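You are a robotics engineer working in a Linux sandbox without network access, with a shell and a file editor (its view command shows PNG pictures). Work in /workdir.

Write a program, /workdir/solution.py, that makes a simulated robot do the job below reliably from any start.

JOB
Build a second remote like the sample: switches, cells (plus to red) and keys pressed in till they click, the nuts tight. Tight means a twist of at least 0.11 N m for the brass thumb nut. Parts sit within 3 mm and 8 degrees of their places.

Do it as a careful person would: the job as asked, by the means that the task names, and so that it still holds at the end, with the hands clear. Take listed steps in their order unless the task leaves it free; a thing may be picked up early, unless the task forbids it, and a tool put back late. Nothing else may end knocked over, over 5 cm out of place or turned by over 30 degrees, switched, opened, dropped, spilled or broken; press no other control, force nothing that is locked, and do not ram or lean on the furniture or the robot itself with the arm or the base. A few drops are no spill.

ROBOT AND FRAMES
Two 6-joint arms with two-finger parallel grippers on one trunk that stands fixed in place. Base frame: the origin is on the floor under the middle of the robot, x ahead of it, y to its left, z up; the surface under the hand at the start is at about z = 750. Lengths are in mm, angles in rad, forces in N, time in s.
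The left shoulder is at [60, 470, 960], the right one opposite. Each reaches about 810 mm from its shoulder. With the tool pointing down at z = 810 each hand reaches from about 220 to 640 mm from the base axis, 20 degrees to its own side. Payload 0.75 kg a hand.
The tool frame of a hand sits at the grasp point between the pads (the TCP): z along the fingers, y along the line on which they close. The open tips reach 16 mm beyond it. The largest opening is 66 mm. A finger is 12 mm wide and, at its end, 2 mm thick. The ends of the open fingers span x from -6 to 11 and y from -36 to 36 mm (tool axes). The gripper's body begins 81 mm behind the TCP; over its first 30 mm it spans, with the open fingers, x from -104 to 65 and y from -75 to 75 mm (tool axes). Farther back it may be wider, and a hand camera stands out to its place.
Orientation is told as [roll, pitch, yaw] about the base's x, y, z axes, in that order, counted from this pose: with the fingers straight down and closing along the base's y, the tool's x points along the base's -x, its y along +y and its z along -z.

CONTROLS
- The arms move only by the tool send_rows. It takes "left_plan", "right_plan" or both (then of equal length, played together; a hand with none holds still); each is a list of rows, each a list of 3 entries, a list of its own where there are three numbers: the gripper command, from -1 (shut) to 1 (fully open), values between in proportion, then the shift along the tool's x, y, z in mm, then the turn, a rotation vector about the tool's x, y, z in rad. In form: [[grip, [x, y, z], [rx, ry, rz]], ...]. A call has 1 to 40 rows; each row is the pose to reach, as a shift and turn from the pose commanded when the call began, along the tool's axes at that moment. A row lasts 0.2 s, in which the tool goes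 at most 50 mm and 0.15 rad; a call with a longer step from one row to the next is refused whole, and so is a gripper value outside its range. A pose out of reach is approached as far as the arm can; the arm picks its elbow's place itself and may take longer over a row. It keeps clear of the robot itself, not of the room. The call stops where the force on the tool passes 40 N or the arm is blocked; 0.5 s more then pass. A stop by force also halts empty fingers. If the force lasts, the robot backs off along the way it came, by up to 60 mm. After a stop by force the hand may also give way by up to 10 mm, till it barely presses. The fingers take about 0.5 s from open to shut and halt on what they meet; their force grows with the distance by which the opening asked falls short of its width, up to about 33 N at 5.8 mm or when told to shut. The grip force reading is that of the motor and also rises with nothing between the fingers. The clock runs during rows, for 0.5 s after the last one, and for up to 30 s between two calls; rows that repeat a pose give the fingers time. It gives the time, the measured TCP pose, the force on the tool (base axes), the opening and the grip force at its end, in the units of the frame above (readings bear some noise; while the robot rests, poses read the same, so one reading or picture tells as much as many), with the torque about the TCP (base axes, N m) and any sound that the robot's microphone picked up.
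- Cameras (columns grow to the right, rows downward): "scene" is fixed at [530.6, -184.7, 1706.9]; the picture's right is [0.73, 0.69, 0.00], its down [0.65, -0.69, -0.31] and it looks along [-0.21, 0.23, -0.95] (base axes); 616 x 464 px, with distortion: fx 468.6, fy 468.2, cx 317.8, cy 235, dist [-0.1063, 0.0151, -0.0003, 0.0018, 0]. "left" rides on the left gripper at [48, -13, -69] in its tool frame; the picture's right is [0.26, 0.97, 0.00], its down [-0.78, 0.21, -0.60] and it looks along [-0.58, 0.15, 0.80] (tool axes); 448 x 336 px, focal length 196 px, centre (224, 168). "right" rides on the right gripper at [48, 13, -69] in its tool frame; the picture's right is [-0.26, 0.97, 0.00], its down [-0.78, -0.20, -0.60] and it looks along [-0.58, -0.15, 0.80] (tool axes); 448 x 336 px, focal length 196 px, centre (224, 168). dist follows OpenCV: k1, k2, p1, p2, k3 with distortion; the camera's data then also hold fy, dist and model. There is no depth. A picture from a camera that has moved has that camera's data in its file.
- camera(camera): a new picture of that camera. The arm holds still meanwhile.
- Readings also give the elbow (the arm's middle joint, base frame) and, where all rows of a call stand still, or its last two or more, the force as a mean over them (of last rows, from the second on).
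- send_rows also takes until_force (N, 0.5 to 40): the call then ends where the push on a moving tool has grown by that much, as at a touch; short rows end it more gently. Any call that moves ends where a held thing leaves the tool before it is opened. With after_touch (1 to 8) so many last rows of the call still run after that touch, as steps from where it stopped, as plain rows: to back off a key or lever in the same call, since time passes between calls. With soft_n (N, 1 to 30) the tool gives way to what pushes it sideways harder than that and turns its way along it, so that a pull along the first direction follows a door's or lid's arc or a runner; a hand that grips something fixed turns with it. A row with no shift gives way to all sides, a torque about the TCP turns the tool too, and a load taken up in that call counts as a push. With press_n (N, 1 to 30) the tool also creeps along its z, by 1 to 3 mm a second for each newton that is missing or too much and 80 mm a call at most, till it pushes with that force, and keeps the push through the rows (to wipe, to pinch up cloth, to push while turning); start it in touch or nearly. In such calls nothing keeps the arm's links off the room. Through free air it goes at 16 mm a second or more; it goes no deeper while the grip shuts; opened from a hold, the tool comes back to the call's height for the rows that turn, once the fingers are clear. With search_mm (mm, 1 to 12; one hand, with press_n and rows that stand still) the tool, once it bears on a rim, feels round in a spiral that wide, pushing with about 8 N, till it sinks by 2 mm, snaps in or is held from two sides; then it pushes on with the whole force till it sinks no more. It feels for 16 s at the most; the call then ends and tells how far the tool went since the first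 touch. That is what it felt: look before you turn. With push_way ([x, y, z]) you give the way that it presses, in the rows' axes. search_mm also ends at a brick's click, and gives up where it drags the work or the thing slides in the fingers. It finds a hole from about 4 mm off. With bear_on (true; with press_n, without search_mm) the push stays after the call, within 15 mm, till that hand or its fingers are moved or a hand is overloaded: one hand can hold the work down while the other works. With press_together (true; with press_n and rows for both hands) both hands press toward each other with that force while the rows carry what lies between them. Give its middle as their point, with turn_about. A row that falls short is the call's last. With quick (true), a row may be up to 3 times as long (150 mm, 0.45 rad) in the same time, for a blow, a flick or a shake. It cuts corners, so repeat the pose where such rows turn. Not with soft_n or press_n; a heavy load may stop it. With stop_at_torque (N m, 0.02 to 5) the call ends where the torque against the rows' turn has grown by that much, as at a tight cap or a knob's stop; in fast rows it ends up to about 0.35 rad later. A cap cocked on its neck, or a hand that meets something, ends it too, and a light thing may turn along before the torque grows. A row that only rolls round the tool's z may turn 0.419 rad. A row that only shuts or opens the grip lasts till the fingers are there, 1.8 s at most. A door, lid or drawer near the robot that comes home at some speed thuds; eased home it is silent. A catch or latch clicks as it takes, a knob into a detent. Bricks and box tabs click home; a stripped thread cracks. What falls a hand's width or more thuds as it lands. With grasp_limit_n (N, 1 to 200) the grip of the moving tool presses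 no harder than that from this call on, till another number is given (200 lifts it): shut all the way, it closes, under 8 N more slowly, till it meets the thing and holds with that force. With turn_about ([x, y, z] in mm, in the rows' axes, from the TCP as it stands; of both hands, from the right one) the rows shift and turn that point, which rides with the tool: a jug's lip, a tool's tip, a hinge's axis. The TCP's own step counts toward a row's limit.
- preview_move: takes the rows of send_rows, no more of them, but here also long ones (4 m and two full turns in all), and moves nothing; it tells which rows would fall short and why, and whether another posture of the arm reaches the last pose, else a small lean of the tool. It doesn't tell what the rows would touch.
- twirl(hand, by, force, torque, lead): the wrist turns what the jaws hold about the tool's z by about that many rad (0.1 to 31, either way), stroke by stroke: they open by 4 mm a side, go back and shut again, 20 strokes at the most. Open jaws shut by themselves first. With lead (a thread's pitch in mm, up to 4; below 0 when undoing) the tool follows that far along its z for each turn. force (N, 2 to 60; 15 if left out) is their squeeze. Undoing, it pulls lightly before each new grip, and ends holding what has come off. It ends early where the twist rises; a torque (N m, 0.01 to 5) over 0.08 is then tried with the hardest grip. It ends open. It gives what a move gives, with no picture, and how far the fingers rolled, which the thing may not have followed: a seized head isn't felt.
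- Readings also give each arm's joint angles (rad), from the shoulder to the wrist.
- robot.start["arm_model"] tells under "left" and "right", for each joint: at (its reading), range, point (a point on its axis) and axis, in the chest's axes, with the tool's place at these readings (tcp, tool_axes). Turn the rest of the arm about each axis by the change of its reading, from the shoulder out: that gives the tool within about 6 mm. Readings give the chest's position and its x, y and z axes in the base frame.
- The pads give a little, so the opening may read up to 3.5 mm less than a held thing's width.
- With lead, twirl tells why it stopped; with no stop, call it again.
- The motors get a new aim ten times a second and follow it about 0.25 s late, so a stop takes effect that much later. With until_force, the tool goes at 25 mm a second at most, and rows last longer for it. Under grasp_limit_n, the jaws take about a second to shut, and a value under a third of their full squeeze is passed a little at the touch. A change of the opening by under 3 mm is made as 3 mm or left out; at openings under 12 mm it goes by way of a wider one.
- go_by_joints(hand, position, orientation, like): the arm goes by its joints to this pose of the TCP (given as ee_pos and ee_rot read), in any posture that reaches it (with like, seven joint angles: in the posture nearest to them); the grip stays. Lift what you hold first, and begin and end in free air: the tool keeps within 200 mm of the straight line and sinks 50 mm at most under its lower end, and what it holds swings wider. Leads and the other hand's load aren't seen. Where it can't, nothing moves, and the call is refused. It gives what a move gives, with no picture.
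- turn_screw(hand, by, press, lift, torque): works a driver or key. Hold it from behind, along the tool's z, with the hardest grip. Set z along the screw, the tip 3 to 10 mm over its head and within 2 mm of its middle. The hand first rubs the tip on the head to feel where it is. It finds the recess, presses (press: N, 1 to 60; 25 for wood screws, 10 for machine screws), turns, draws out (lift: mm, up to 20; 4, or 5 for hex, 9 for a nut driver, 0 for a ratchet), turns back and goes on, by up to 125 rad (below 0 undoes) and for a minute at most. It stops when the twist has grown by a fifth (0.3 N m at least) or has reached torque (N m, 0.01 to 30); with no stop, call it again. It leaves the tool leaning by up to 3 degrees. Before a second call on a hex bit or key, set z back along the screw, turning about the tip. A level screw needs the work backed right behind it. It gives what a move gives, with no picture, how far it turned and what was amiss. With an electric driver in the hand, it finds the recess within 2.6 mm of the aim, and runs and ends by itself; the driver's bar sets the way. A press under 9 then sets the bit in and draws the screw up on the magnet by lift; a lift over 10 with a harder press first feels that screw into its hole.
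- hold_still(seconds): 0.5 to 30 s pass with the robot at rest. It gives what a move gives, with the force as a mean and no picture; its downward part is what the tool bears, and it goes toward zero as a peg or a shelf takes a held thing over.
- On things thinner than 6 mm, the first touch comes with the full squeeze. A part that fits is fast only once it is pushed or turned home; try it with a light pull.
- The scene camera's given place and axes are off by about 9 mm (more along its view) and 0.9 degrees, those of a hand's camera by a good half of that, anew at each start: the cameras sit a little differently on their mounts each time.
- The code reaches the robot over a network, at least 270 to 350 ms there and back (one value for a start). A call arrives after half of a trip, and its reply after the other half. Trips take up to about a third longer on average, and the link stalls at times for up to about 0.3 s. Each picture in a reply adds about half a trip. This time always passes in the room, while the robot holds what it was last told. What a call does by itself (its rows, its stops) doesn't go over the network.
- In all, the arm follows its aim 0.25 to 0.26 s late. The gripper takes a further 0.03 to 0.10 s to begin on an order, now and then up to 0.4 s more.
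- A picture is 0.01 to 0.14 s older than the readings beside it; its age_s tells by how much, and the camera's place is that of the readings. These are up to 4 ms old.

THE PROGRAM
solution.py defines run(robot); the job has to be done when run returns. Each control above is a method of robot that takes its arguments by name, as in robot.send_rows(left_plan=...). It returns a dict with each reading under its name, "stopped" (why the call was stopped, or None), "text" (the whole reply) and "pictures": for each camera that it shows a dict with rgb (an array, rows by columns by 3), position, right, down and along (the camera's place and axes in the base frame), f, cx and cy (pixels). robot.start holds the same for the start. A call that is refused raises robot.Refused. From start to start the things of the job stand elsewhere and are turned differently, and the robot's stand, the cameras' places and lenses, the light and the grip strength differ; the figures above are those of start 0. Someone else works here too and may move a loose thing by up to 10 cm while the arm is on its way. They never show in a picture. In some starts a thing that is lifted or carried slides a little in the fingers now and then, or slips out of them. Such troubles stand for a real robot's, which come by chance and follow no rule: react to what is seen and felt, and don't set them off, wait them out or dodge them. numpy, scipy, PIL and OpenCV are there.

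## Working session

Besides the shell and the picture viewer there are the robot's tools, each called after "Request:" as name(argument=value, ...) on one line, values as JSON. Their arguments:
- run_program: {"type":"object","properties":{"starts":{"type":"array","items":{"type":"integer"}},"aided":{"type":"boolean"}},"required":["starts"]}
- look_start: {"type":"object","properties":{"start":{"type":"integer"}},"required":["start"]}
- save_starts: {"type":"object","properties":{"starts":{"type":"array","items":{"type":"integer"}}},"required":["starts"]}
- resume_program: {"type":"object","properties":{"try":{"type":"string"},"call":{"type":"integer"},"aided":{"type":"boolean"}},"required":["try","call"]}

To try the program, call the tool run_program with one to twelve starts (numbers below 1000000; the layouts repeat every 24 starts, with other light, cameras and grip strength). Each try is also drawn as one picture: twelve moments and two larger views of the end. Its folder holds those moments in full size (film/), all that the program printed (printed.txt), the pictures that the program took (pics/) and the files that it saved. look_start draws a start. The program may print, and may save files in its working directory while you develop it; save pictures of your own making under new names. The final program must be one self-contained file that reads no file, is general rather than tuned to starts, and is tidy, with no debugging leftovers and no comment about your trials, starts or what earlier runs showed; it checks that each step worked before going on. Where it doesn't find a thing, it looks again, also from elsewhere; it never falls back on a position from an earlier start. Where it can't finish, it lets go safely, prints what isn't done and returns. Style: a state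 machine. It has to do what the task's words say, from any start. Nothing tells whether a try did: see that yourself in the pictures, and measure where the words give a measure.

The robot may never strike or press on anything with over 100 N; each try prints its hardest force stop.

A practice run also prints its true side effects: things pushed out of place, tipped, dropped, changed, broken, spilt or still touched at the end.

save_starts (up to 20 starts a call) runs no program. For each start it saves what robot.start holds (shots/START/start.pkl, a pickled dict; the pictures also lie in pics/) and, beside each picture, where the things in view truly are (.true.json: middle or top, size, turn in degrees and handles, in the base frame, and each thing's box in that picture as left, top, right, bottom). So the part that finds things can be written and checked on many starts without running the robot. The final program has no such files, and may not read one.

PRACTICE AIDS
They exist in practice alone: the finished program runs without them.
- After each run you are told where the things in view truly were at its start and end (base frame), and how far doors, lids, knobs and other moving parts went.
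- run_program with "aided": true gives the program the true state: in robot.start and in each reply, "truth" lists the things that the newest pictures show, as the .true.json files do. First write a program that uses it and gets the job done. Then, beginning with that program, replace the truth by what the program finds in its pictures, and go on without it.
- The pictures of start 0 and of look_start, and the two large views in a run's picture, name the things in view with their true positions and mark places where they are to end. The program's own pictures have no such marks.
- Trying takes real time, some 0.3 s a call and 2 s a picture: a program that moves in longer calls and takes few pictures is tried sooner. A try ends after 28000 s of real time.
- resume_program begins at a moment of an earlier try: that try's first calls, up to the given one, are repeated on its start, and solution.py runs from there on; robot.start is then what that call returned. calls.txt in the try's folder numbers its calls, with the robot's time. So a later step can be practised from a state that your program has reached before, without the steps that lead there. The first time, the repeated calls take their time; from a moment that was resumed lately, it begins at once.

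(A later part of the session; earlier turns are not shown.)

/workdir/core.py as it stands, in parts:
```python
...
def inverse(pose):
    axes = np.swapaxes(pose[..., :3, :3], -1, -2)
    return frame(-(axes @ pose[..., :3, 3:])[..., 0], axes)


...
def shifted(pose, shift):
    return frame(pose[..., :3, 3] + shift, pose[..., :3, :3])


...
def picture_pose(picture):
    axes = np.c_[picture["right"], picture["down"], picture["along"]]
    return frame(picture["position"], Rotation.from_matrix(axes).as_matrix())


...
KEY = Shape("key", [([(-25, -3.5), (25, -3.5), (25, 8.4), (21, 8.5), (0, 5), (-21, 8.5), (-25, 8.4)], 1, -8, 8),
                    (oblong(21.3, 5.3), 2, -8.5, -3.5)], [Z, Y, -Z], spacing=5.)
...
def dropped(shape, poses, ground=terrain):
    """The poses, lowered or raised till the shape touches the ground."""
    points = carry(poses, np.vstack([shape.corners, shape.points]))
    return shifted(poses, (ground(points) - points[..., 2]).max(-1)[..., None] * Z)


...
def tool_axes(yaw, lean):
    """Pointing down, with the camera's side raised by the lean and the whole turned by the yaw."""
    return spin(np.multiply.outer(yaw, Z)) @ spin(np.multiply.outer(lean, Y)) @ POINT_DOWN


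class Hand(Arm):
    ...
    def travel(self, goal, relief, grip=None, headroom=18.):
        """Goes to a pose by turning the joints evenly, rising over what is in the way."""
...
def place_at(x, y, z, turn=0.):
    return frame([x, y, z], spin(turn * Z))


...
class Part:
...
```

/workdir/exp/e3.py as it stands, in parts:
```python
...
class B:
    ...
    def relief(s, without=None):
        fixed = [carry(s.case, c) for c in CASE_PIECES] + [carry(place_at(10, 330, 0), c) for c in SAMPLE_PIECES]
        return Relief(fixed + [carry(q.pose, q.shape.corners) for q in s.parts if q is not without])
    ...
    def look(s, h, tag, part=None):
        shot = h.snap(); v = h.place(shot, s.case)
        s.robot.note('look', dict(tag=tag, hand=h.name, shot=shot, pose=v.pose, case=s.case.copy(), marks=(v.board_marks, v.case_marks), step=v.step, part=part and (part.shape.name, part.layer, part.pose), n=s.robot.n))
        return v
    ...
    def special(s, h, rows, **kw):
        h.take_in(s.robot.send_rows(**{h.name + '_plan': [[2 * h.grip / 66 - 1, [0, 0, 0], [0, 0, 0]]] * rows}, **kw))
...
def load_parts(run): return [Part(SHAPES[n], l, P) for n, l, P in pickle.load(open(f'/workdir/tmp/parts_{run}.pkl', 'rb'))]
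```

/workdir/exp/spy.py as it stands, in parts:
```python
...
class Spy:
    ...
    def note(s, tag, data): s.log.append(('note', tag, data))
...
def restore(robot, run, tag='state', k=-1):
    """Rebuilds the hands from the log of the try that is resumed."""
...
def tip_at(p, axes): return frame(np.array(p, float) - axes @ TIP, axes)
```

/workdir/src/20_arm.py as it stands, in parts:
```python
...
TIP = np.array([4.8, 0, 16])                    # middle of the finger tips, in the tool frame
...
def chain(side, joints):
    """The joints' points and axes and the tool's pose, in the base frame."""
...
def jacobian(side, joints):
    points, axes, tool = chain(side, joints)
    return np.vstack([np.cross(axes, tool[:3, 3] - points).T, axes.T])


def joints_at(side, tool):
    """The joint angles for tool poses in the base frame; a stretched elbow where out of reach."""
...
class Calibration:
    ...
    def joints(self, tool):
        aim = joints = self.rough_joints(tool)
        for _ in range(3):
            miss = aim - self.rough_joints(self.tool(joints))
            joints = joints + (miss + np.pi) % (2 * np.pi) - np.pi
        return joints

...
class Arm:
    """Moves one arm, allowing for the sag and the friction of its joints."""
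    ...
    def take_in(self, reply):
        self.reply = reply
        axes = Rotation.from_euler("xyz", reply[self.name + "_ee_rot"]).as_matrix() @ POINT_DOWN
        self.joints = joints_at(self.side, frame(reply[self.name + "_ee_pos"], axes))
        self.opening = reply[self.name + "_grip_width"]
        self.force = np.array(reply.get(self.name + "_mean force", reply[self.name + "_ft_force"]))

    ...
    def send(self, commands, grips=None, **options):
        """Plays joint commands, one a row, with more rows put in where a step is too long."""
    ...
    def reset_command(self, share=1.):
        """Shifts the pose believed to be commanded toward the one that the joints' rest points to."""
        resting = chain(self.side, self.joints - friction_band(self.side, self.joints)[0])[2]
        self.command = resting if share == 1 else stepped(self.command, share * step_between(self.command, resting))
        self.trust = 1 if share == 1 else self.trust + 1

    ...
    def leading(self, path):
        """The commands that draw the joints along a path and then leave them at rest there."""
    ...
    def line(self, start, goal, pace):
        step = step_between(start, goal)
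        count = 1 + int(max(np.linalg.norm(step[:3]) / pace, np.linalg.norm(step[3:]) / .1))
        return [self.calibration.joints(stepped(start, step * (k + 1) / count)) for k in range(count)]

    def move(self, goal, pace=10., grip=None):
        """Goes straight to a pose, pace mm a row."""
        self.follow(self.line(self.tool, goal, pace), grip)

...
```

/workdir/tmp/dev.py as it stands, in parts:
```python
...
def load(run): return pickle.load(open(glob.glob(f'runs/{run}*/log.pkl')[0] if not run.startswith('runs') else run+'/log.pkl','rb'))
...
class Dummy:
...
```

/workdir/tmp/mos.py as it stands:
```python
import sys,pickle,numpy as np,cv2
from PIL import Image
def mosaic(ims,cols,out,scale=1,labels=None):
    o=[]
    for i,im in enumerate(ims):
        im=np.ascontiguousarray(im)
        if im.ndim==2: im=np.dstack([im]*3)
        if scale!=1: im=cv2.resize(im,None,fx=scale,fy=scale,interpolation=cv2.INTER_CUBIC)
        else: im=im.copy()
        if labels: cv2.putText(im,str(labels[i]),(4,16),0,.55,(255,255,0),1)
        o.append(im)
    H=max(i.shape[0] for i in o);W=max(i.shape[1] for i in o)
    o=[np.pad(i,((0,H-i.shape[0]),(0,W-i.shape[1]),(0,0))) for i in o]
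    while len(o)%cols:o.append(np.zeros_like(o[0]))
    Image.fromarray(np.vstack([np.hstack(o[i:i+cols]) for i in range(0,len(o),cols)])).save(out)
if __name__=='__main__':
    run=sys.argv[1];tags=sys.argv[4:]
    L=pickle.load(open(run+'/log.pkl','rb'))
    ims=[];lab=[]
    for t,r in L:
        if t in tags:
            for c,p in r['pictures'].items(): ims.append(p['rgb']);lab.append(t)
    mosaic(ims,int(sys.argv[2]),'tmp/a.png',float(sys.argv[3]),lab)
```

```bash
cd /workdir; cat exp/spy.py exp/e1.py exp/e3.py exp/e3m.py exp/e4.py build.py tmp/dev.py tmp/cl.py tmp/sh.py
```

```text
import pickle, traceback, time
np.set_printoptions(precision=2, suppress=True, linewidth=200)
class Spy:
    """Logs every call."""
    def __init__(s, robot):
        s._r = robot; s.start = robot.start; s.Refused = robot.Refused; s.log = [('start', {}, robot.start)]; s.n = 0
    def __getattr__(s, name):
        f = getattr(s._r, name)
        def g(**kw):
            r = f(**kw); s.n += 1
            s.log.append((name, kw, r)); return r
        return g
    def note(s, tag, data): s.log.append(('note', tag, data))
    def dump(s): pickle.dump(s.log, open('log.pkl', 'wb'))
def run(robot):
    spy = Spy(robot)
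    try: main(spy)
    except Exception: print(traceback.format_exc()[-1500:])
    finally: spy.dump()
def restore(robot, run, tag='state', k=-1):
    """Rebuilds the hands from the log of the try that is resumed."""
    L = pickle.load(open('/workdir/runs/' + run + '/log.pkl', 'rb'))
    st = [d for kk, t, d in L if kk == 'note' and t == tag][k]
    first = robot.start
    robot.start = L[0][2]; robot.log[0] = L[0]
    hands = []
    for name, mount, cal, command in st:
        h = Hand(robot, name, cal['state'][:4]); h.mount = mount; h.calibration.__dict__.update(cal); h.command = command
        h.take_in(first); h.grip = h.opening
        hands.append(h)
    return hands, L
def keep(robot, hands):
    import copy
    robot.note('state', [(h.name, h.mount, copy.deepcopy(h.calibration.__dict__), h.command) for h in hands])
def tip_at(p, axes): return frame(np.array(p, float) - axes @ TIP, axes)
def main(robot):
    board = locate_board(robot.start['pictures']['scene'])
    hands = [Hand(robot, n, board) for n in ('left', 'right')]
    relief = Relief([box((-150, 150), (-460, 460), [62])])
    hands[1].park(relief)
    for h in hands:
        vs = h.calibrate(relief)
        robot.note('calib', (h.name, h.mount, h.shots))
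        print(h.name, 'mount', h.mount[:3, 3], [v.agreeing for v in vs], vs[0].step[:3], vs[-1].step[:3], h.calibration.state[:4])
        h.park(relief)
    spots = box(np.linspace(-135, 140, 12), np.linspace(-445, 400, 35), [0])
    for h, tools in survey_plan(hands, spots, 3, 185, np.random.default_rng(0)).items():
        tools = list(tools); out = []
        while tools:
            goal = tools.pop(h.effort(np.array(tools)).argmin())
            h.travel(goal, relief, 66)
            miss = h.miss(goal)
            shot = h.snap(); v = h.place(shot)
            robot.note('view', (h.name, shot, v.pose, v.agreeing, goal, miss))
            out.append(np.r_[miss, v.step[:3], v.agreeing])
        out = np.array(out)
        print(h.name, len(out), 'miss', out[:, :3].mean(0), out[:, :3].std(0), 'step', np.abs(out[:, 3:6]).mean(0), np.abs(out[:, 3:6]).max(0), 'agree', out[:, 6].min(), h.reply['t'])
        h.park(relief)
    robot.note('state', [(h.name, h.mount, h.calibration.__dict__, h.command) for h in hands])
SHAPES = {s.name: s for s in (SWITCH, KEY, NUT, CELL, PLATE)}
def sounds(r): return [l for l in r['text'].split('\n') if not l.startswith(('t:', 'left_', 'right_', 'chest', 'left joints', 'right joints'))]
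class B:
    def __init__(s, robot, hands, parts):
        s.robot, s.hands, s.parts = robot, hands, parts
        s.case = place_at(9.25, .2, 0); s.active = None
    def relief(s, without=None):
        fixed = [carry(s.case, c) for c in CASE_PIECES] + [carry(place_at(10, 330, 0), c) for c in SAMPLE_PIECES]
        return Relief(fixed + [carry(q.pose, q.shape.corners) for q in s.parts if q is not without])
    def use(s, h):
        if s.active not in (None, h): s.active.park(s.relief())
        s.active = h
    def look(s, h, tag, part=None):
        shot = h.snap(); v = h.place(shot, s.case)
        s.robot.note('look', dict(tag=tag, hand=h.name, shot=shot, pose=v.pose, case=s.case.copy(), marks=(v.board_marks, v.case_marks), step=v.step, part=part and (part.shape.name, part.layer, part.pose), n=s.robot.n))
        return v
    def inspect(s, h, part, n=2):
        s.use(h); vs = []
        for _ in range(n):
            h.travel(h.vantage(part.place, s.relief(), vs), s.relief(), 66); vs.append(s.look(h, 'inspect', part))
        P, sc = match(part.shape, part.layer, vs, part.place, 6.)
        print(' inspect', P[:3, 3], P[:3, 3] - part.place, P[2, :3], '%.2f' % sc); part.pose = P; part.views = vs
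    def take(s, part, plan):
        h = plan.hand; s.use(h)
        tool = part.pose @ plan.grip; up = unit(Z - tool[2, 1] * tool[:3, 1])
        h.travel(shifted(tool, 20 * up), s.relief(), min(plan.width + plan.play, 66))
        v = s.look(h, 'hover', part); old = part.pose
        part.pose = polish(part.shape, part.layer, part.views + [v, v], part.pose, spread(.7, .02))
        tool = part.pose @ plan.grip
        h.move(shifted(tool, 6 * up), 7); m1 = h.miss(shifted(tool, 6 * up))
        h.move(tool, 3); m2 = h.miss(tool); h.settle(tool, (.7, .7, .8), 2); m3 = h.miss(tool)
        h.set_grip(0, 4)
        held = inverse(h.tool) @ part.pose; held[1, 3] = (inverse(plan.grip))[1, 3]
        print(' take', part.place - old[:3, 3], 'miss', m1, m2, m3, 'width', h.opening, h.reply[h.name + '_grasp_force'], h.force)
        s.held = held; h.load = carry(held, part.shape.corners)
        h.move(shifted(h.tool, 25 * up), 8)
    def in_hand(s, h, part, v):
        tool = h.tool; A = np.kron(np.eye(2), tool[:3, :3])
        P = polish(part.shape, part.layer, [v], tool @ s.held, A @ spread([1.5, .3, 1], [.02, .06, .02]) @ A.T, (5, 3, 2))
        new = inverse(tool) @ P; d = step_between(s.held, new)
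        print(' in hand', d[:3], np.degrees(d[3:]), '%.2f' % likeness(part.shape, part.layer, v, P[None])[0], 'marks', v.board_marks, v.case_marks, v.step[:3], s.case[:2, 3])
        s.robot.note('held', (len([1 for k in s.robot.log if k[1] == 'look']) - 1, tool @ s.held, P))
        s.held = new; part.pose = P
    def put(s, part, plan):
        h = plan.hand; R = s.relief(part)
        h.travel(shifted(plan.goal @ inverse(s.held), 15 * Z), R); s.in_hand(h, part, s.look(h, 'put'))
        goal = dropped(part.shape, plan.goal) @ inverse(s.held)
        h.move(shifted(goal, 4 * Z), 6); h.move(goal, 2); print(' put', h.miss(goal), h.force)
        part.pose = laid_flat(part.shape, h.tool @ s.held)
        h.set_grip(min(plan.width + plan.play, 66), 3); h.load = np.zeros((0, 3)); snd = sounds(h.reply)
        h.move(shifted(h.tool, 25 * Z), 8)
        if snd: print(snd)
    def align(s, part, plan, seat, entry, off=(0, 0, 0)):
        h = plan.hand; R = s.relief(part); like = inverse(s.case @ seat) @ plan.goal
        goal = lambda dz: shifted(s.case @ seat @ like @ inverse(s.held), dz * Z + off)
        h.travel(goal(entry + 10), R); s.in_hand(h, part, s.look(h, 'seat0'))
        h.move(goal(entry + 2.5), 3); s.in_hand(h, part, s.look(h, 'seat1'))
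        ms = [h.miss(goal(entry + 2.5))]
        for k in range(4):
            if np.abs(ms[-1][:2]).max() < .35: break
            h.move(goal(entry + 2.5)); ms.append(h.miss(goal(entry + 2.5)))
        print(' align', np.array(ms).round(1).tolist())
        return goal
    def report(s, h, goal, tag):
        print('  ', tag, 'off', -h.miss(goal(0)), 'F', h.force, 'w', h.opening, sounds(h.reply))
    def special(s, h, rows, **kw):
        h.take_in(s.robot.send_rows(**{h.name + '_plan': [[2 * h.grip / 66 - 1, [0, 0, 0], [0, 0, 0]]] * rows}, **kw))
    def release(s, h, width):
        h.send([joints_at(h.side, h.command)] * 3, width); h.load = np.zeros((0, 3))
def load_parts(run): return [Part(SHAPES[n], l, P) for n, l, P in pickle.load(open(f'/workdir/tmp/parts_{run}.pkl', 'rb'))]
def main(robot):
    hands, L = restore(robot, '007_start24')
    parts = load_parts('007_start24') + [Part(KEY, 'dark', dropped(KEY, place_at(-18.6, -129.9, 0, -.39)))]
    b = B(robot, hands, parts)
    for idx, seat, off in ((7, SWITCH_SEATS[1], (0, 0, 0)), (8, SWITCH_SEATS[2], (0, 0, 0))):
        part = parts[idx]
        for k in range(3):
            b.inspect(hands[0], part)
            plan = plan_move(part.shape, part.pose, b.case @ seat, hands[:1], b.relief(part)); h = plan.hand
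            print('plan', '%.1f' % plan.cost, plan.width, plan.final, robot.n)
            b.take(part, plan)
            if not plan.final: b.put(part, plan); continue
            goal = b.align(part, plan, seat, 5.9, off)
            for dz in (5, 3.5, 2, 0):
                h.send(h.leading(h.line(h.tool, goal(dz), 2))[:-1]); b.report(h, goal, dz)
            b.look(h, 'down')
            for F in (5, 10, 15, 22):
                b.special(h, 5, press_n=F, push_way=(h.tool[:3, :3].T @ -Z).tolist()); b.report(h, goal, ('press', F))
                if 'click' in h.reply['text']: break
            b.look(h, 'pressed')
            b.release(h, 16); b.report(h, goal, 'released')
            h.send([joints_at(h.side, shifted(h.command, 30 * Z))]); h.reset_command()
            part.pose = b.case @ seat; b.look(h, 'after', part)
            print([(t['centre'], t['tilt']) for t in robot.log[-2][2]['truth'] if 'switch' in t['name'] and t['centre'][2] > 770])
            break
    keep(robot, hands)
def main(robot):
    hands, L = restore(robot, '007_start24')
    h = hands[0]; rs = np.random.default_rng(1); n = 0
    while n < 420:
        ax = tool_axes(rs.uniform(-3, 3), rs.uniform(-.9, .65)) @ spin(X * rs.normal(0, .15)); y = rs.uniform(130, 300) if n % 3 else rs.uniform(330, 620)
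        z = rs.uniform(750, 830) if n % 3 else rs.uniform(750, 900)
        Ts = np.array([tip_at([x, y, z + dz], ax) for x, dz in ((330, 100), (330, 0), (130, 0))]); q = joints_at(1, Ts)
        if not ((q[:2] > JOINT_LOW) & (q[:2] < JOINT_HIGH)).all() or np.abs(np.diff(q[:, 5])).max() > 2 or q[2, 4] < .3: continue
        rel = inverse(h.command) @ Ts; n += 1
        try: r = robot._r.preview_move(left_plan=[[0, p[:3, 3].tolist(), spin_of(p[:3, :3]).tolist()] for p in rel])
        except robot.Refused as e: continue
        robot.note('pv', (Ts[2], r['text']))
import glob,sys
parts=sorted(glob.glob('/workdir/src/[0-9]*.py'))
extra=[a for a in sys.argv[1:] if a.endswith('.py')]
src=''.join(open(p).read() for p in parts)
open('/workdir/core.py','w').write(src)
if extra or 'final' in sys.argv:
    open('/workdir/solution.py','w').write(src+''.join('\n\n'+open(e).read() for e in extra))
import sys,pickle,glob,time;sys.path.insert(0,'.');sys.path.insert(0,'tmp')
from core import *
import core
from mos import mosaic
np.set_printoptions(precision=2,suppress=True,linewidth=200)
def old_views(runs=None,hand=None,minsc=150):
    ALL=pickle.load(open('tmp/poses2.pkl','rb'));LL={};out=[];MT={}
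    G,sets=pickle.load(open('tmp/fing2.pkl','rb'))
    class R_:pass
    for a in ALL:
        if runs and not any(r in a['f'] for r in runs): continue
        if a['sc']<minsc or (hand and a['h']!=hand): continue
        if a['f'] not in LL:
            L=pickle.load(open(a['f'],'rb'));LL[a['f']]=(L[0][1],[list(r['pictures'].values())[0] for t,r in L if t=='pic'])
        S,pics=LL[a['f']]
        if (a['f'],a['h']) not in MT:
            r=R_();r.start=S;A=Arm(r,a['h']);s=[s for s in sets if s['f']==a['f'] and s['h']==a['h']]
            MT[a['f'],a['h']]=stepped(shifted(A.mount,[5,0,0]),s[0]['x']) if s else None
        m=MT[a['f'],a['h']]
        if m is None: continue
        v=View(pics[a['i']],frame((a['p']-a['m'])*.996,a['R']));v.run=a['f'];v.m=a['m'];v.start=S;v.hand=a['h']
        tool=v.pose@inverse(m)
        for s in(-1,1):
            for pc in FINGER: v.cover(carry(tool,on_finger(pc,s,66.)))
        g=np.stack(np.meshgrid(np.arange(-95,96,10.),np.arange(-410,411,10.),[0.]),-1).reshape(-1,3);uv=v.project(g);c=v.sample(v.rgb,uv)[v.shows(uv)]
        c=c[c[:,2]>=np.percentile(c[:,2],60)];v.white=np.median(c,0)
        out.append(v)
    return out
def big(v,k=2,gamma=1.):
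    return cv2.resize((255*(v.rgb/255)**gamma).astype(np.uint8),None,fx=k,fy=k,interpolation=cv2.INTER_CUBIC)
def dots(im,uv,k,col=(255,0,0),r=1):
    for p in uv:
        if abs(p).max()<3000: cv2.circle(im,(int((p[0]*k-.5)*8),int((p[1]*k-.5)*8)),r*8,col,-1,cv2.LINE_AA,3)
def load(run): return pickle.load(open(glob.glob(f'runs/{run}*/log.pkl')[0] if not run.startswith('runs') else run+'/log.pkl','rb'))
def notes(L,tag): return [d for k,t,d in L if k=='note' and t==tag]
class Dummy:
    def __init__(s,L): s.start=L[0][2]
def draw_board(v,k=1.5,g=.8):
    im=big(v,k,g)
    for P,c in((GRID_POINTS,(255,0,0)),(RIM_POINTS,(0,255,0))):
        P=P[(P-v.position)@v.pose[:3,2]>20];uv=v.project(P);dots(im,uv[v.shows(uv)],k,c)
    return im
def run_views(run,tag='view'):
    L=load(run);D=Dummy(L);st=notes(L,'state')[0];H={}
    for n,m,cal,cmd in st: H[n]=Hand(D,n,cal['state'][:4]);H[n].mount=m
    out=[]
    for d in notes(L,tag):
        n,shot,pose=d[:3];v=H[n].blinkered(shot[0],pose,shot[2]);balance(v);v.hand=n;v.extra=d[3:];out.append(v)
    T=L[0][2].get('truth');m=None
    if T: m=np.array([t['centre'] for t in T if 'plate' in t['name']][0])+[-60,220,-11]
    return out,T,m
def kind(n): return (SWITCH,'dark') if 'switch' in n else (NUT,'yellow') if 'nut' in n else (CELL,'yellow') if 'cell' in n else (PLATE,'pale green') if 'plate' in n else (KEY,KEY_LAYERS[n.split()[0]])
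SHAPES={s.name:s for s in(SWITCH,KEY,NUT,CELL,PLATE)}
def look_views(L):
    H={}
    for n,m,cal,cmd in notes(L,'state')[-1]: H[n]=Hand(Dummy(L),n,cal['state'][:4]);H[n].mount=m
    out=[]
    for d in notes(L,'look'):
        v=H[d['hand']].blinkered(d['shot'][0],d['pose'],d['shot'][2]);balance(v);v.d=d;v.tool=v.pose@inverse(H[d['hand']].mount);out.append(v)
    return out
def draw_shape(im,v,shape,P,k,col=(255,0,255)):
    o,c=facing(shape,v,P[None]);p=v.project(carry(P,shape.points));dots(im,p[(o[0]!=0)|(c[0]>.3)],k,col)
def draw_case(im,v,case,k):
    for x in SOCKET_X:
        for y in SOCKET_Y:
            P=carry(case,box((x-14,x+14),(y-5,y+5),[SOCKET_RIM]))
            if ((P-v.position)@v.pose[:3,2]).min()>10: dots(im,v.project(P),k,(255,0,0))
from dev import *
L=load(sys.argv[1]);n=0;a,b=int(sys.argv[2]),int(sys.argv[3]);h=sys.argv[4] if len(sys.argv)>4 else 'left'
for k,kw,r in L[1:]:
    if k=='note': continue
    n+=1
    if a<=n<=b:
        if k=='camera': print(n,k);continue
        pl=kw.get(h+'_plan')
        print(n,k[:4],r['t'],len(pl) if pl else '',np.array(pl[-1][1]) if pl else '',{x:(np.round(y,2).tolist() if not isinstance(y,str) else y) for x,y in kw.items() if 'plan' not in x},r[h+'_ee_pos'],r[h+'_ee_rot'],r[h+'_ft_force'],r[h+'_grip_width'],r['stopped'] or '',[l for l in r['text'].split('\n') if not l.startswith(('t:', 'left_', 'right_', 'chest', 'left joints', 'right joints'))] or '')
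from dev import *
L=load(sys.argv[1]);V=look_views(L);ims=[];lab=[];k=float(sys.argv[2]);cols=int(sys.argv[3])
held={i:P for i,_,P in notes(L,'held')}
for i,v in enumerate(V):
    if sys.argv[4:] and str(i) not in sys.argv[4:] and v.d['tag'] not in sys.argv[4:]: continue
    im=big(v,k,.7);draw_case(im,v,v.d['case'],k)
    if v.d['part']: draw_shape(im,v,SHAPES[v.d['part'][0]],v.d['part'][2],k)
    ims.append(im);lab.append(f"{i} {v.d['tag']} {v.d['marks'][0]} {v.d['marks'][1]}")
mosaic(ims,cols,'tmp/a.png',labels=lab)
```

View /workdir/start0/pics/000_scene.png

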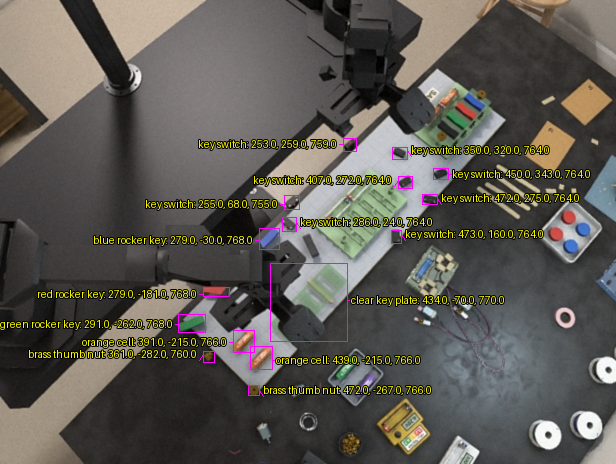

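```bash
cd /workdir; export OMP_NUM_THREADS=1; python3 tmp/cl.py 011 18 34 | cut -c1-330; ls runs/011_start24 runs/011_start24/film; cat runs/011_start24/printed.txt | cut -c1-220 | head -40; python3 - <<'E'
import sys;sys.path.insert(0,'tmp')
from dev import *
L=load('011')
c=[r for k,kw,r in L[1:] if k=='send_rows' and 'press_n' in kw]
print(c[3]['text']);print(c[3].keys())
E
```

```text
18 send 229.8 4 [ 0.27 -0.33  0.29] {} [379.4, 198.3, 801.2] [-0.01, 0.037, -1.564] [0.3, -0.4, 0.0] 26.7  
19 send 231.4 4 [-0.08  0.13 -0.06] {} [379.2, 198.6, 801.5] [-0.014, 0.04, -1.564] [-0.9, -0.4, -0.3] 26.7  
20 send 233.0 4 [ 1.59 -0.69 11.38] {} [380.5, 197.5, 798.1] [-0.009, 0.035, -1.564] [-1.5, 0.7, 1.8] 26.7  
21 send 234.4 3 [ 1.36 -2.    2.95] {} [380.5, 197.2, 795.7] [-0.012, 0.028, -1.564] [-0.8, -0.3, 1.0] 26.7  
22 send 235.9 3 [-3.91  2.08 -2.32] {} [379.6, 197.3, 794.7] [-0.01, 0.038, -1.562] [-3.3, 3.9, 1.3] 26.7  
23 send 237.3 3 [ 4.09 -1.99  5.87] {} [380.5, 196.9, 794.1] [-0.011, 0.03, -1.564] [0.5, -0.1, 6.9] 26.7  
24 camera
25 send 239.6 5 [0 0 0] {'press_n': 5, 'push_way': [-0.04, 0.0, 1.0]} [380.3, 197.3, 793.1] [-0.012, 0.03, -1.564] [1.5, -2.5, 7.6] 26.7  
26 send 241.4 5 [0 0 0] {'press_n': 10, 'push_way': [-0.04, 0.0, 1.0]} [380.4, 197.3, 793.0] [-0.012, 0.03, -1.564] [-1.2, -0.3, 13.4] 26.7  
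27 send 243.2 5 [0 0 0] {'press_n': 15, 'push_way': [-0.04, 0.0, 1.0]} [380.6, 197.2, 792.9] [-0.011, 0.028, -1.564] [-1.4, 0.7, 17.3] 26.7  
28 send 245.0 5 [0 0 0] {'press_n': 22, 'push_way': [-0.04, 0.0, 1.0]} [382.5, 195.2, 792.9] [0.0, 0.018, -1.564] [-5.4, 4.0, 21.2] 26.7  
29 camera
30 send 247.8 3 [-0.  0. -0.] {} [382.4, 194.9, 793.2] [0.0, 0.018, -1.564] [-1.2, 1.0, -1.0] 26.7  
31 send 248.8 1 [  0.88  -0.22 -29.99] {} [375.4, 201.4, 794.6] [-0.037, 0.05, -1.564] [2.1, -1.8, -2.3] 26.7  
32 camera
33 send 252.5 11 [ 39.67  24.81 -13.91] {} [400.9, 241.9, 816.9] [0.0, 0.232, -1.742] [0.7, -0.6, -0.3] 65.8  
34 camera
runs/011_start24:
calls.txt
film
film.png
log.pkl
pics
printed.txt
solution.py

runs/011_start24/film:
00_187s.png
01_201s.png
02_212s.png
03_224s.png
04_237s.png
05_252s.png
06_268s.png
07_283s.png
08_301s.png
09_317s.png
10_335s.png
11_342s.png
 inspect [-121.16  109.13   -1.  ] [-0.19 -0.43  0.01] [ 0. -0.  1.] 0.79
plan 0.5 28.0 True 4
 take [-0.1   0.1   0.39] miss [ 1.51 -1.76  1.59] [-0.79  0.79  0.53] [ 0.07 -0.02  0.74] width 26.7 32.6 [-1.34  1.41  0.11]
 in hand [-0.81 -0.06  0.22] [ 0.01 -0.09 -0.16] 1.05 marks 209 210 [ 0.46 -0.23 -0.3 ] [ 9.18 -0.02]
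 in hand [ 0.16 -0.06  0.3 ] [-0.06  2.21 -0.07] 1.31 marks 185 206 [0.32 0.16 0.01] [ 9.24 -0.03]
 align [[-0.3, -0.6, -0.6], [1.1, -1.0, 1.2], [-1.7, 1.4, -1.3], [0.6, -0.4, 0.3], [0.8, -0.8, -0.0]]
   5 off [ 0.49 -0.42  5.01] F [-0.4   0.44  1.32] w 26.7 []
   3.5 off [ 0.38 -0.84  2.55] F [ 0.59 -0.35  1.41] w 26.7 []
   2 off [-0.43 -0.59  1.64] F [-3.2   3.35  0.69] w 26.7 []
   0 off [ 0.41 -1.12  0.97] F [ 0.89 -0.9   5.59] w 26.7 []
   ('press', 5) off [ 1.24 -0.43  0.08] F [ 1.26 -2.31  7.56] w 26.7 []
   ('press', 10) off [ 1.34 -0.43 -0.02] F [ 0.14 -0.84 11.17] w 26.7 []
   ('press', 15) off [ 1.54 -0.57 -0.14] F [-1.56  1.27 16.27] w 26.7 []
   ('press', 22) off [ 3.57 -2.78 -0.22] F [-3.68  2.72 19.76] w 26.7 []
   released off [ 2.33 -1.58  0.34] F [-1.44  1.19 -0.91] w 26.7 []
[([376.0, 206.0, 780.0], 2)]
 inspect [ 32.15 122.29   5.01] [0.07 0.16 0.01] [0. 1. 0.] 1.53
plan 3.1 28.0 False 36
 take [ 0.05 -0.17 -0.11] miss [-0.3  -0.33 -0.5 ] [-2.11  1.22 -4.54] [-1.9   0.58 -3.43] width 26.7 32.9 [ 1.56 -0.13  1.63]
 in hand [-0.49  0.05  0.11] [-0.01 -0.38  0.1 ] 1.07 marks 87 0 [-1.18 -0.18 -0.62] [ 9.   -1.99]
 put [ 1.29 -0.    0.02] [0.1 2.2 0.2]
 inspect [-71.4  126.58   7.99] [-0.18 -3.63 -0.01] [-0.  0.  1.] 1.66
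plan 0.2 10.0 True 54
 take [ 0.17  0.09 -0.08] miss [ 0.6  -1.26  0.34] [-0.33 -0.24  0.36] [-0.33 -0.24  0.36] width 9.0 33.0 [ 1.46 -0.8  -0.12]
 in hand [-0.87 -0.05  0.03] [-0.06 -0.25  0.05] 0.54 marks 149 8 [-0.54  0.64 -0.4 ] [ 9.   -1.99]
 in hand [-0.29 -0.05 -0.  ] [-0.04  1.08  0.  ] 0.56 marks 124 3 [0.01 0.   0.09] [ 9.   -1.99]
 align [[-0.7, 0.0, -1.6], [0.5, -0.6, -0.3], [-0.5, 0.2, 0.4], [1.0, -0.8, 0.4], [-1.6, 1.1, -0.8]]
   5 off [ 0.69 -0.54  6.59] F [ 1.17 -0.43 10.16] w 9.0 []
   3.5 off [ 0.63 -0.6   6.6 ] F [-4.6   3.95  3.31] w 9.0 []
   2 off [ 1.59 -0.97  6.19] F [ 0.38  0.21 14.96] w 9.0 []
   0 off [ 1.81 -1.3   6.08] F [-0.91  1.8  16.83] w 9.0 []
   ('press', 5) off [ 0.13 -0.07  6.2 ] F [ 2.25 -1.87  9.6 ] w 9.0 []
   ('press', 10) off [ 1.11 -1.17  5.87] F [0.24 0.13 8.55] w 9.0 []
   ('press', 15) off [ 1.22 -1.39  5.87] F [-0.9   1.22 15.84] w 9.0 []
   ('press', 22) off [ 4.08 -3.42  5.9 ] F [-2.65  3.06 18.81] w 9.0 []
   released off [ 6.32 -4.03  6.16] F [ 1.16 -0.71  0.63] w 16.0 []
[([380.0, 202.0, 778.0], 0), ([417.0, 168.0, 783.0], 30)]
t: 245.0
left_ee_pos: [382.5, 195.2, 792.9]
left_ee_rot: [0.0, 0.018, -1.564]
left_ft_force: [-5.4, 4.0, 21.2]
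left_mean force: [-3.68, 2.72, 19.76]
left_ft_torque: [0.34, 0.24, -0.01]
left_grip_width: 26.7
left_grasp_force: 33.1
left_joint angles: [0.712, 0.52, 0.0, 1.772, -0.019, 0.862, -0.84]
left_elbow: [211.9, 339.0, 1191.1]
right_ee_pos: [387.7, -469.2, 1102.9]
right_ee_rot: [-0.007, 0.009, 0.0]
right_ft_force: [0.6, 0.6, 0.0]
right_mean force: [-0.12, 0.24, -0.05]
right_ft_torque: [0.0, -0.02, 0.02]
right_grip_width: 65.9
right_grasp_force: 0.0
right_joint angles: [0.007, -0.091, 0.0, 1.534, -0.007, 1.709, 0.005]
right_elbow: [91.9, -470.1, 1263.9]
left joints allow a turn about the tool's z of: [2.094, -3.84]
chest position: [-0.3, 0.1, 960.1]
chest axes: [[1.0, 0.0, 0.0004], [0.0, 1.0, 0.0001], [-0.0004, -0.0001, 1.0]]
dict_keys(['stopped', 'text', 't', 'left_ee_pos', 'left_ee_rot', 'left_ft_force', 'left_mean force', 'left_ft_torque', 'left_grip_width', 'left_grasp_force', 'left_joint angles', 'left_elbow', 'right_ee_pos', 'right_ee_rot', 'right_ft_force', 'right_mean force', 'right_ft_torque', 'right_grip_width', 'right_grasp_force', 'right_joint angles', 'right_elbow', "left joints allow a turn about the tool's z of", 'chest position', 'chest axes', 'truth', 'pictures'])
```

```bash
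cd /workdir; export OMP_NUM_THREADS=1; python3 - <<'E'
import sys;sys.path.insert(0,'tmp')
from dev import *
L=load('011');n=0
A=Arm(Dummy(L),'left');rm=inverse(chain(1,A.joints)[2])@picture_pose(L[0][2]['pictures']['left'])
for k,kw,r in L[1:]:
    if k=='note':continue
    n+=1
    if 19<=n<=36 or 72<=n<=83:
        if k=='camera':
            T=picture_pose(r['pictures']['left'])@inverse(rm);print(n,'cam',T[:3,3],(1000*joints_at(1,T)).round(0))
        else:
            A.take_in(r);print(n,r['t'],r['left_ee_pos'],(1000*A.joints).round(0),r['left_ft_force'],r['left_ft_torque'],np.array(kw['left_plan'][-1][1]),kw.get('press_n',''),r['left_grip_width'],[ (t['centre'],t['tilt']) for t in r['truth'] if 'switch' in t['name'] and t['centre'][2]>772])
E
tail -12 runs/011_start24/calls.txt | cut -c1-200
```

```text
19 231.4 [379.2, 198.6, 801.5] [ 715.  502. 1767.  -26.  909. -833.] [-0.9, -0.4, -0.3] [0.04, 0.03, 0.03] [-0.08  0.13 -0.06]  26.7 [([380.0, 203.0, 786.0], 2)]
20 233.0 [380.5, 197.5, 798.1] [ 714.  510. 1767.  -26.  894. -833.] [-1.5, 0.7, 1.8] [0.07, 0.03, 0.02] [ 1.59 -0.69 11.38]  26.7 [([381.0, 201.0, 783.0], 2)]
21 234.4 [380.5, 197.2, 795.7] [ 711.  514. 1769.  -17.  885. -841.] [-0.8, -0.3, 1.0] [-0.06, -0.06, 0.05] [ 1.36 -2.    2.95]  26.7 [([381.0, 201.0, 781.0], 2)]
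22 235.9 [379.6, 197.3, 794.7] [ 717.  517. 1769.  -28.  889. -827.] [-3.3, 3.9, 1.3] [-0.08, -0.07, -0.01] [-3.91  2.08 -2.32]  26.7 [([380.0, 201.0, 780.0], 2)]
23 237.3 [380.5, 196.9, 794.1] [ 713.  519. 1769.  -20.  882. -838.] [0.5, -0.1, 6.9] [0.12, 0.07, 0.0] [ 4.09 -1.99  5.87]  26.7 [([381.0, 201.0, 779.0], 2)]
24 cam [378.46 196.99 793.95] [ 715.  515. 1776.  -18.  879. -836.]
25 239.6 [380.3, 197.3, 793.1] [ 712.  520. 1770.  -19.  880. -839.] [1.5, -2.5, 7.6] [0.15, -0.04, -0.01] [0 0 0] 5 26.7 [([381.0, 201.0, 778.0], 2)]
26 241.4 [380.4, 197.3, 793.0] [ 712.  521. 1770.  -19.  880. -839.] [-1.2, -0.3, 13.4] [0.31, 0.12, 0.01] [0 0 0] 10 26.7 [([381.0, 201.0, 778.0], 2)]
27 243.2 [380.6, 197.2, 792.9] [ 712.  520. 1771.  -18.  877. -841.] [-1.4, 0.7, 17.3] [0.31, 0.18, 0.0] [0 0 0] 15 26.7 [([381.0, 201.0, 778.0], 2)]
28 245.0 [382.5, 195.2, 792.9] [ 712.  520. 1772.  -18.  862. -840.] [-5.4, 4.0, 21.2] [0.34, 0.24, -0.01] [0 0 0] 22 26.7 [([383.0, 199.0, 778.0], 1)]
29 cam [380.84 195.48 792.62] [ 714.  517. 1779.  -18.  858. -837.]
30 247.8 [382.4, 194.9, 793.2] [ 713.  519. 1771.  -18.  863. -840.] [-1.2, 1.0, -1.0] [-0.03, -0.1, 0.0] [-0.  0. -0.]  26.7 [([383.0, 199.0, 778.0], 0)]
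31 248.8 [375.4, 201.4, 794.6] [ 712.  518. 1770.  -17.  915. -841.] [2.1, -1.8, -2.3] [-0.28, -0.19, 0.04] [  0.88  -0.22 -29.99]  26.7 [([376.0, 206.0, 780.0], 2)]
32 cam [373.36 201.19 794.94] [ 715.  514. 1775.  -16.  914. -837.]
33 252.5 [400.9, 241.9, 816.9] [ 687.  493. 1741. -235. 1036. -922.] [0.7, -0.6, -0.3] [0.0, -0.02, 0.02] [ 39.67  24.81 -13.91]  65.8 [([375.0, 206.0, 778.0], 0)]
34 cam [398.99 242.3  816.76] [ 689.  490. 1747. -234. 1035. -919.]
35 256.4 [414.0, 276.8, 822.0] [  269.   518.  1761.   537.  1126. -2272.] [-1.1, 0.4, -2.0] [0.02, -0.07, 0.02] [39.12  7.88  2.33]  65.8 [([375.0, 206.0, 778.0], 0)]
36 cam [412.   277.08 822.52] [  269.   512.  1770.   537.  1122. -2274.]
72 329.4 [419.8, 164.4, 799.4] [ 699.  609. 1576.   16.  924.  708.] [-0.2, 1.7, 17.5] [0.17, 0.27, 0.0] [ 0.58 -0.59  2.  ]  9.0 [([377.0, 205.0, 778.0], 0), ([416.0, 164.0, 784.0], 1)]
73 cam [419.96 164.34 799.56] [ 698.  608. 1577.   17.  923.  707.]
74 331.7 [418.5, 165.5, 799.5] [ 698.  607. 1578.   18.  930.  705.] [1.9, -1.3, 4.2] [-0.08, -0.12, 0.0] [0 0 0] 5 9.0 [([377.0, 205.0, 778.0], 0), ([415.0, 165.0, 784.0], 0)]
75 333.5 [419.4, 164.5, 799.2] [ 699.  608. 1579.   17.  922.  707.] [-1.5, 1.4, 14.7] [0.17, 0.18, -0.01] [0 0 0] 10 9.0 [([377.0, 205.0, 778.0], 0), ([416.0, 164.0, 784.0], 0)]
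76 335.3 [419.5, 164.3, 799.2] [ 699.  607. 1579.   17.  920.  707.] [-1.1, 1.7, 15.9] [0.18, 0.27, -0.03] [0 0 0] 15 9.0 [([377.0, 204.0, 778.0], 0), ([416.0, 164.0, 784.0], 0)]
77 337.1 [422.2, 162.5, 799.3] [ 698.  607. 1580.   17.  903.  706.] [-3.2, 4.0, 22.6] [0.22, 0.32, -0.02] [0 0 0] 22 9.0 [([380.0, 202.0, 778.0], 0), ([419.0, 161.0, 784.0], 1)]
78 cam [422.03 162.26 799.45] [ 699.  606. 1581.   17.  903.  708.]
79 340.3 [422.4, 162.0, 799.5] [ 699.  606. 1581.   16.  900.  708.] [0.9, -1.3, 0.7] [0.07, 0.12, -0.01] [0. 0. 0.]  16.0 [([380.0, 202.0, 778.0], 0), ([419.0, 161.0, 784.0], 0)]
80 341.3 [414.8, 167.9, 801.2] [ 700.  606. 1573.   16.  963.  709.] [-1.2, 1.2, -0.8] [-0.08, -0.05, 0.03] [ -0.34  -0.95 -29.98]  16.0 [([380.0, 202.0, 778.0], 0), ([417.0, 168.0, 783.0], 30)]
81 cam [414.51 168.11 801.36] [ 699.  606. 1573.   17.  965.  708.]
157 325.6 s send_rows
158 327.4 s send_rows
159 329.4 s send_rows
160 329.7 s camera
161 331.7 s send_rows
162 333.5 s send_rows
163 335.3 s send_rows
164 337.1 s send_rows
165 337.4 s camera
166 340.3 s send_rows
167 341.3 s send_rows
168 341.6 s camera
```

```bash
cd /workdir
cat > exp/e5m.py <<'E'
def main(robot):
    hands, L = restore(robot, '007_start24')
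    parts = load_parts('007_start24') + [Part(KEY, 'dark', dropped(KEY, place_at(-18.6, -129.9, 0, -.39)))]
    b = B(robot, hands, parts); h = hands[0]
    def rec(tag, q): robot.note('j', (tag, np.array(q), h.joints.copy(), h.force.copy(), h.tool, np.array(h.reply['left_ft_torque'])))
    h.travel(tip_at([-70, 200, 60], tool_axes(-1.57, 0)), b.relief(), 0)
    h.move(tip_at([-70, 200, 30], tool_axes(-1.57, 0))); h.reset_command()
    q0 = joints_at(1, h.command); st = np.array([1, 3.5, 2, 1, 1.3, 1]) / 1000
    for k in list(range(0, 11)) + list(range(9, -11, -1)) + list(range(-9, 9)):
        q = q0 + k * st; h.send([q]); rec('tri', q)
    for s in (1, 2, 4):
        h.take_in(robot.hold_still(seconds=s)); rec('hold', q)
    for k in range(8):
        h.send([q]); rec('same', q)
    # pressing on the mat
    K = np.array([43, 265, 227, 100, 100, 30.])
    for lean in (0, .5):
        ax = tool_axes(-1.57, lean)
        h.move(tip_at([-70, 200, 25], ax)); b.look(h, 'x'); h.move(tip_at([-70, 200, 4], ax)); 
        h.send(h.leading(h.line(h.tool, tip_at([-70, 200, -1], ax), 2))[:-1])
        q0 = joints_at(1, h.command); rec('touch', q0)
        J = jacobian(1, h.joints); Jt = J[:3] + np.cross(J[3:].T, chain(1, h.joints)[2][:3, :3] @ TIP).T
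        for F in (2, 4, 6, 9, 12, 16, 20, 12, 6, 0, -6, -12):
            q = q0 + Jt.T @ (-F * Z) / 1000 / K
            try: h.send([q] * 3)
            except Setback as e: print(e); break
            rec(('F', F), q)
        h.move(tip_at([-70, 200, 25], ax)); h.reset_command()
    ax = tool_axes(-1.57, 0)
    h.move(tip_at([-70, 200, 25], ax)); h.move(tip_at([-70, 200, 0], ax)); rec('pre', joints_at(1, h.command))
    b.special(h, 5, press_n=20); rec('press', joints_at(1, h.command))
    h.take_in(robot.hold_still(seconds=1)); rec('hold', joints_at(1, h.command))
    for k in range(12):
        q = joints_at(1, shifted(h.command, (3 if k else 0) * Z)); h.send([q] * 2); rec(('up', 3 * k), q)
E
python3 build.py exp/spy.py exp/e3.py exp/e5m.py
```

```text
(no output)
```

Request:
resume_program(try="007_start24", call=87)

```text
start 24: the program ran to its end; ended at 332 s after 107 calls; force stops 2, the hardest at 49 N; side effects: none; picture: runs/012_start24/film.png
truly, at the start (base frame, mm): clear key plate middle [434.0, -70.0, 770.0], turned -90.0 degrees; key switch middle [286.0, 24.0, 764.0], turned 84.0 degrees; key switch middle [255.0, 68.0, 755.0], turned 164.0 degrees; key switch middle [472.0, 275.0, 764.0], turned 28.0 degrees; key switch middle [350.0, 320.0, 764.0], turned -63.0 degrees; key switch middle [473.0, 160.0, 764.0], turned -38.0 degrees; key switch middle [450.0, 343.0, 764.0], turned -15.0 degrees; key switch middle [253.0, 259.0, 759.0], turned 174.0 degrees; key switch middle [407.0, 272.0, 764.0], turned 160.0 degrees; orange cell middle [439.0, -215.0, 766.0], turned -90.0 degrees; orange cell middle [391.0, -215.0, 766.0], turned -90.0 degrees; brass thumb nut middle [361.0, -282.0, 760.0], turned -1.0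 degrees; brass thumb nut middle [472.0, -267.0, 766.0], turned -160.0 degrees; blue rocker key middle [279.0, -30.0, 768.0], turned 1.0 degrees; red rocker key middle [279.0, -181.0, 768.0], turned -55.0 degrees; green rocker key middle [291.0, -262.0, 768.0], turned 156.0 degrees
truly, at the end (base frame, mm): clear key plate middle [434.0, -70.0, 770.0], turned -90.0 degrees; key switch middle [286.0, 24.0, 764.0], turned 84.0 degrees; key switch middle [255.0, 68.0, 755.0], turned 164.0 degrees; key switch middle [473.0, 275.0, 764.0], turned 28.0 degrees; key switch middle [350.0, 320.0, 764.0], turned -63.0 degrees; key switch middle [473.0, 160.0, 764.0], turned -38.0 degrees; key switch middle [451.0, 343.0, 764.0], turned -15.0 degrees; key switch middle [408.0, 272.0, 764.0], turned 160.0 degrees; orange cell middle [439.0, -215.0, 766.0], turned -90.0 degrees; orange cell middle [391.0, -215.0, 766.0], turned -90.0 degrees; brass thumb nut middle [361.0, -282.0, 760.0], turned -1.0 degrees; brass thumb nut middle [472.0, -267.0, 766.0], turned -160.0 degrees; blue rocker key middle [279.0, -30.0, 768.0], turned 1.0 degrees; red rocker key middle [279.0, -181.0, 768.0], turned -55.0 degrees; green rocker key middle [291.0, -262.0, 768.0], turned 156.0 degrees; black rocker key middle [355.0, 20.0, 768.0], turned -112.0 degrees
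the left arm was stopped in row 3 (left hand): the force on the tool passed its limit at 40 N (the readings are from after the stop); the commanded pose is now the measured one
```

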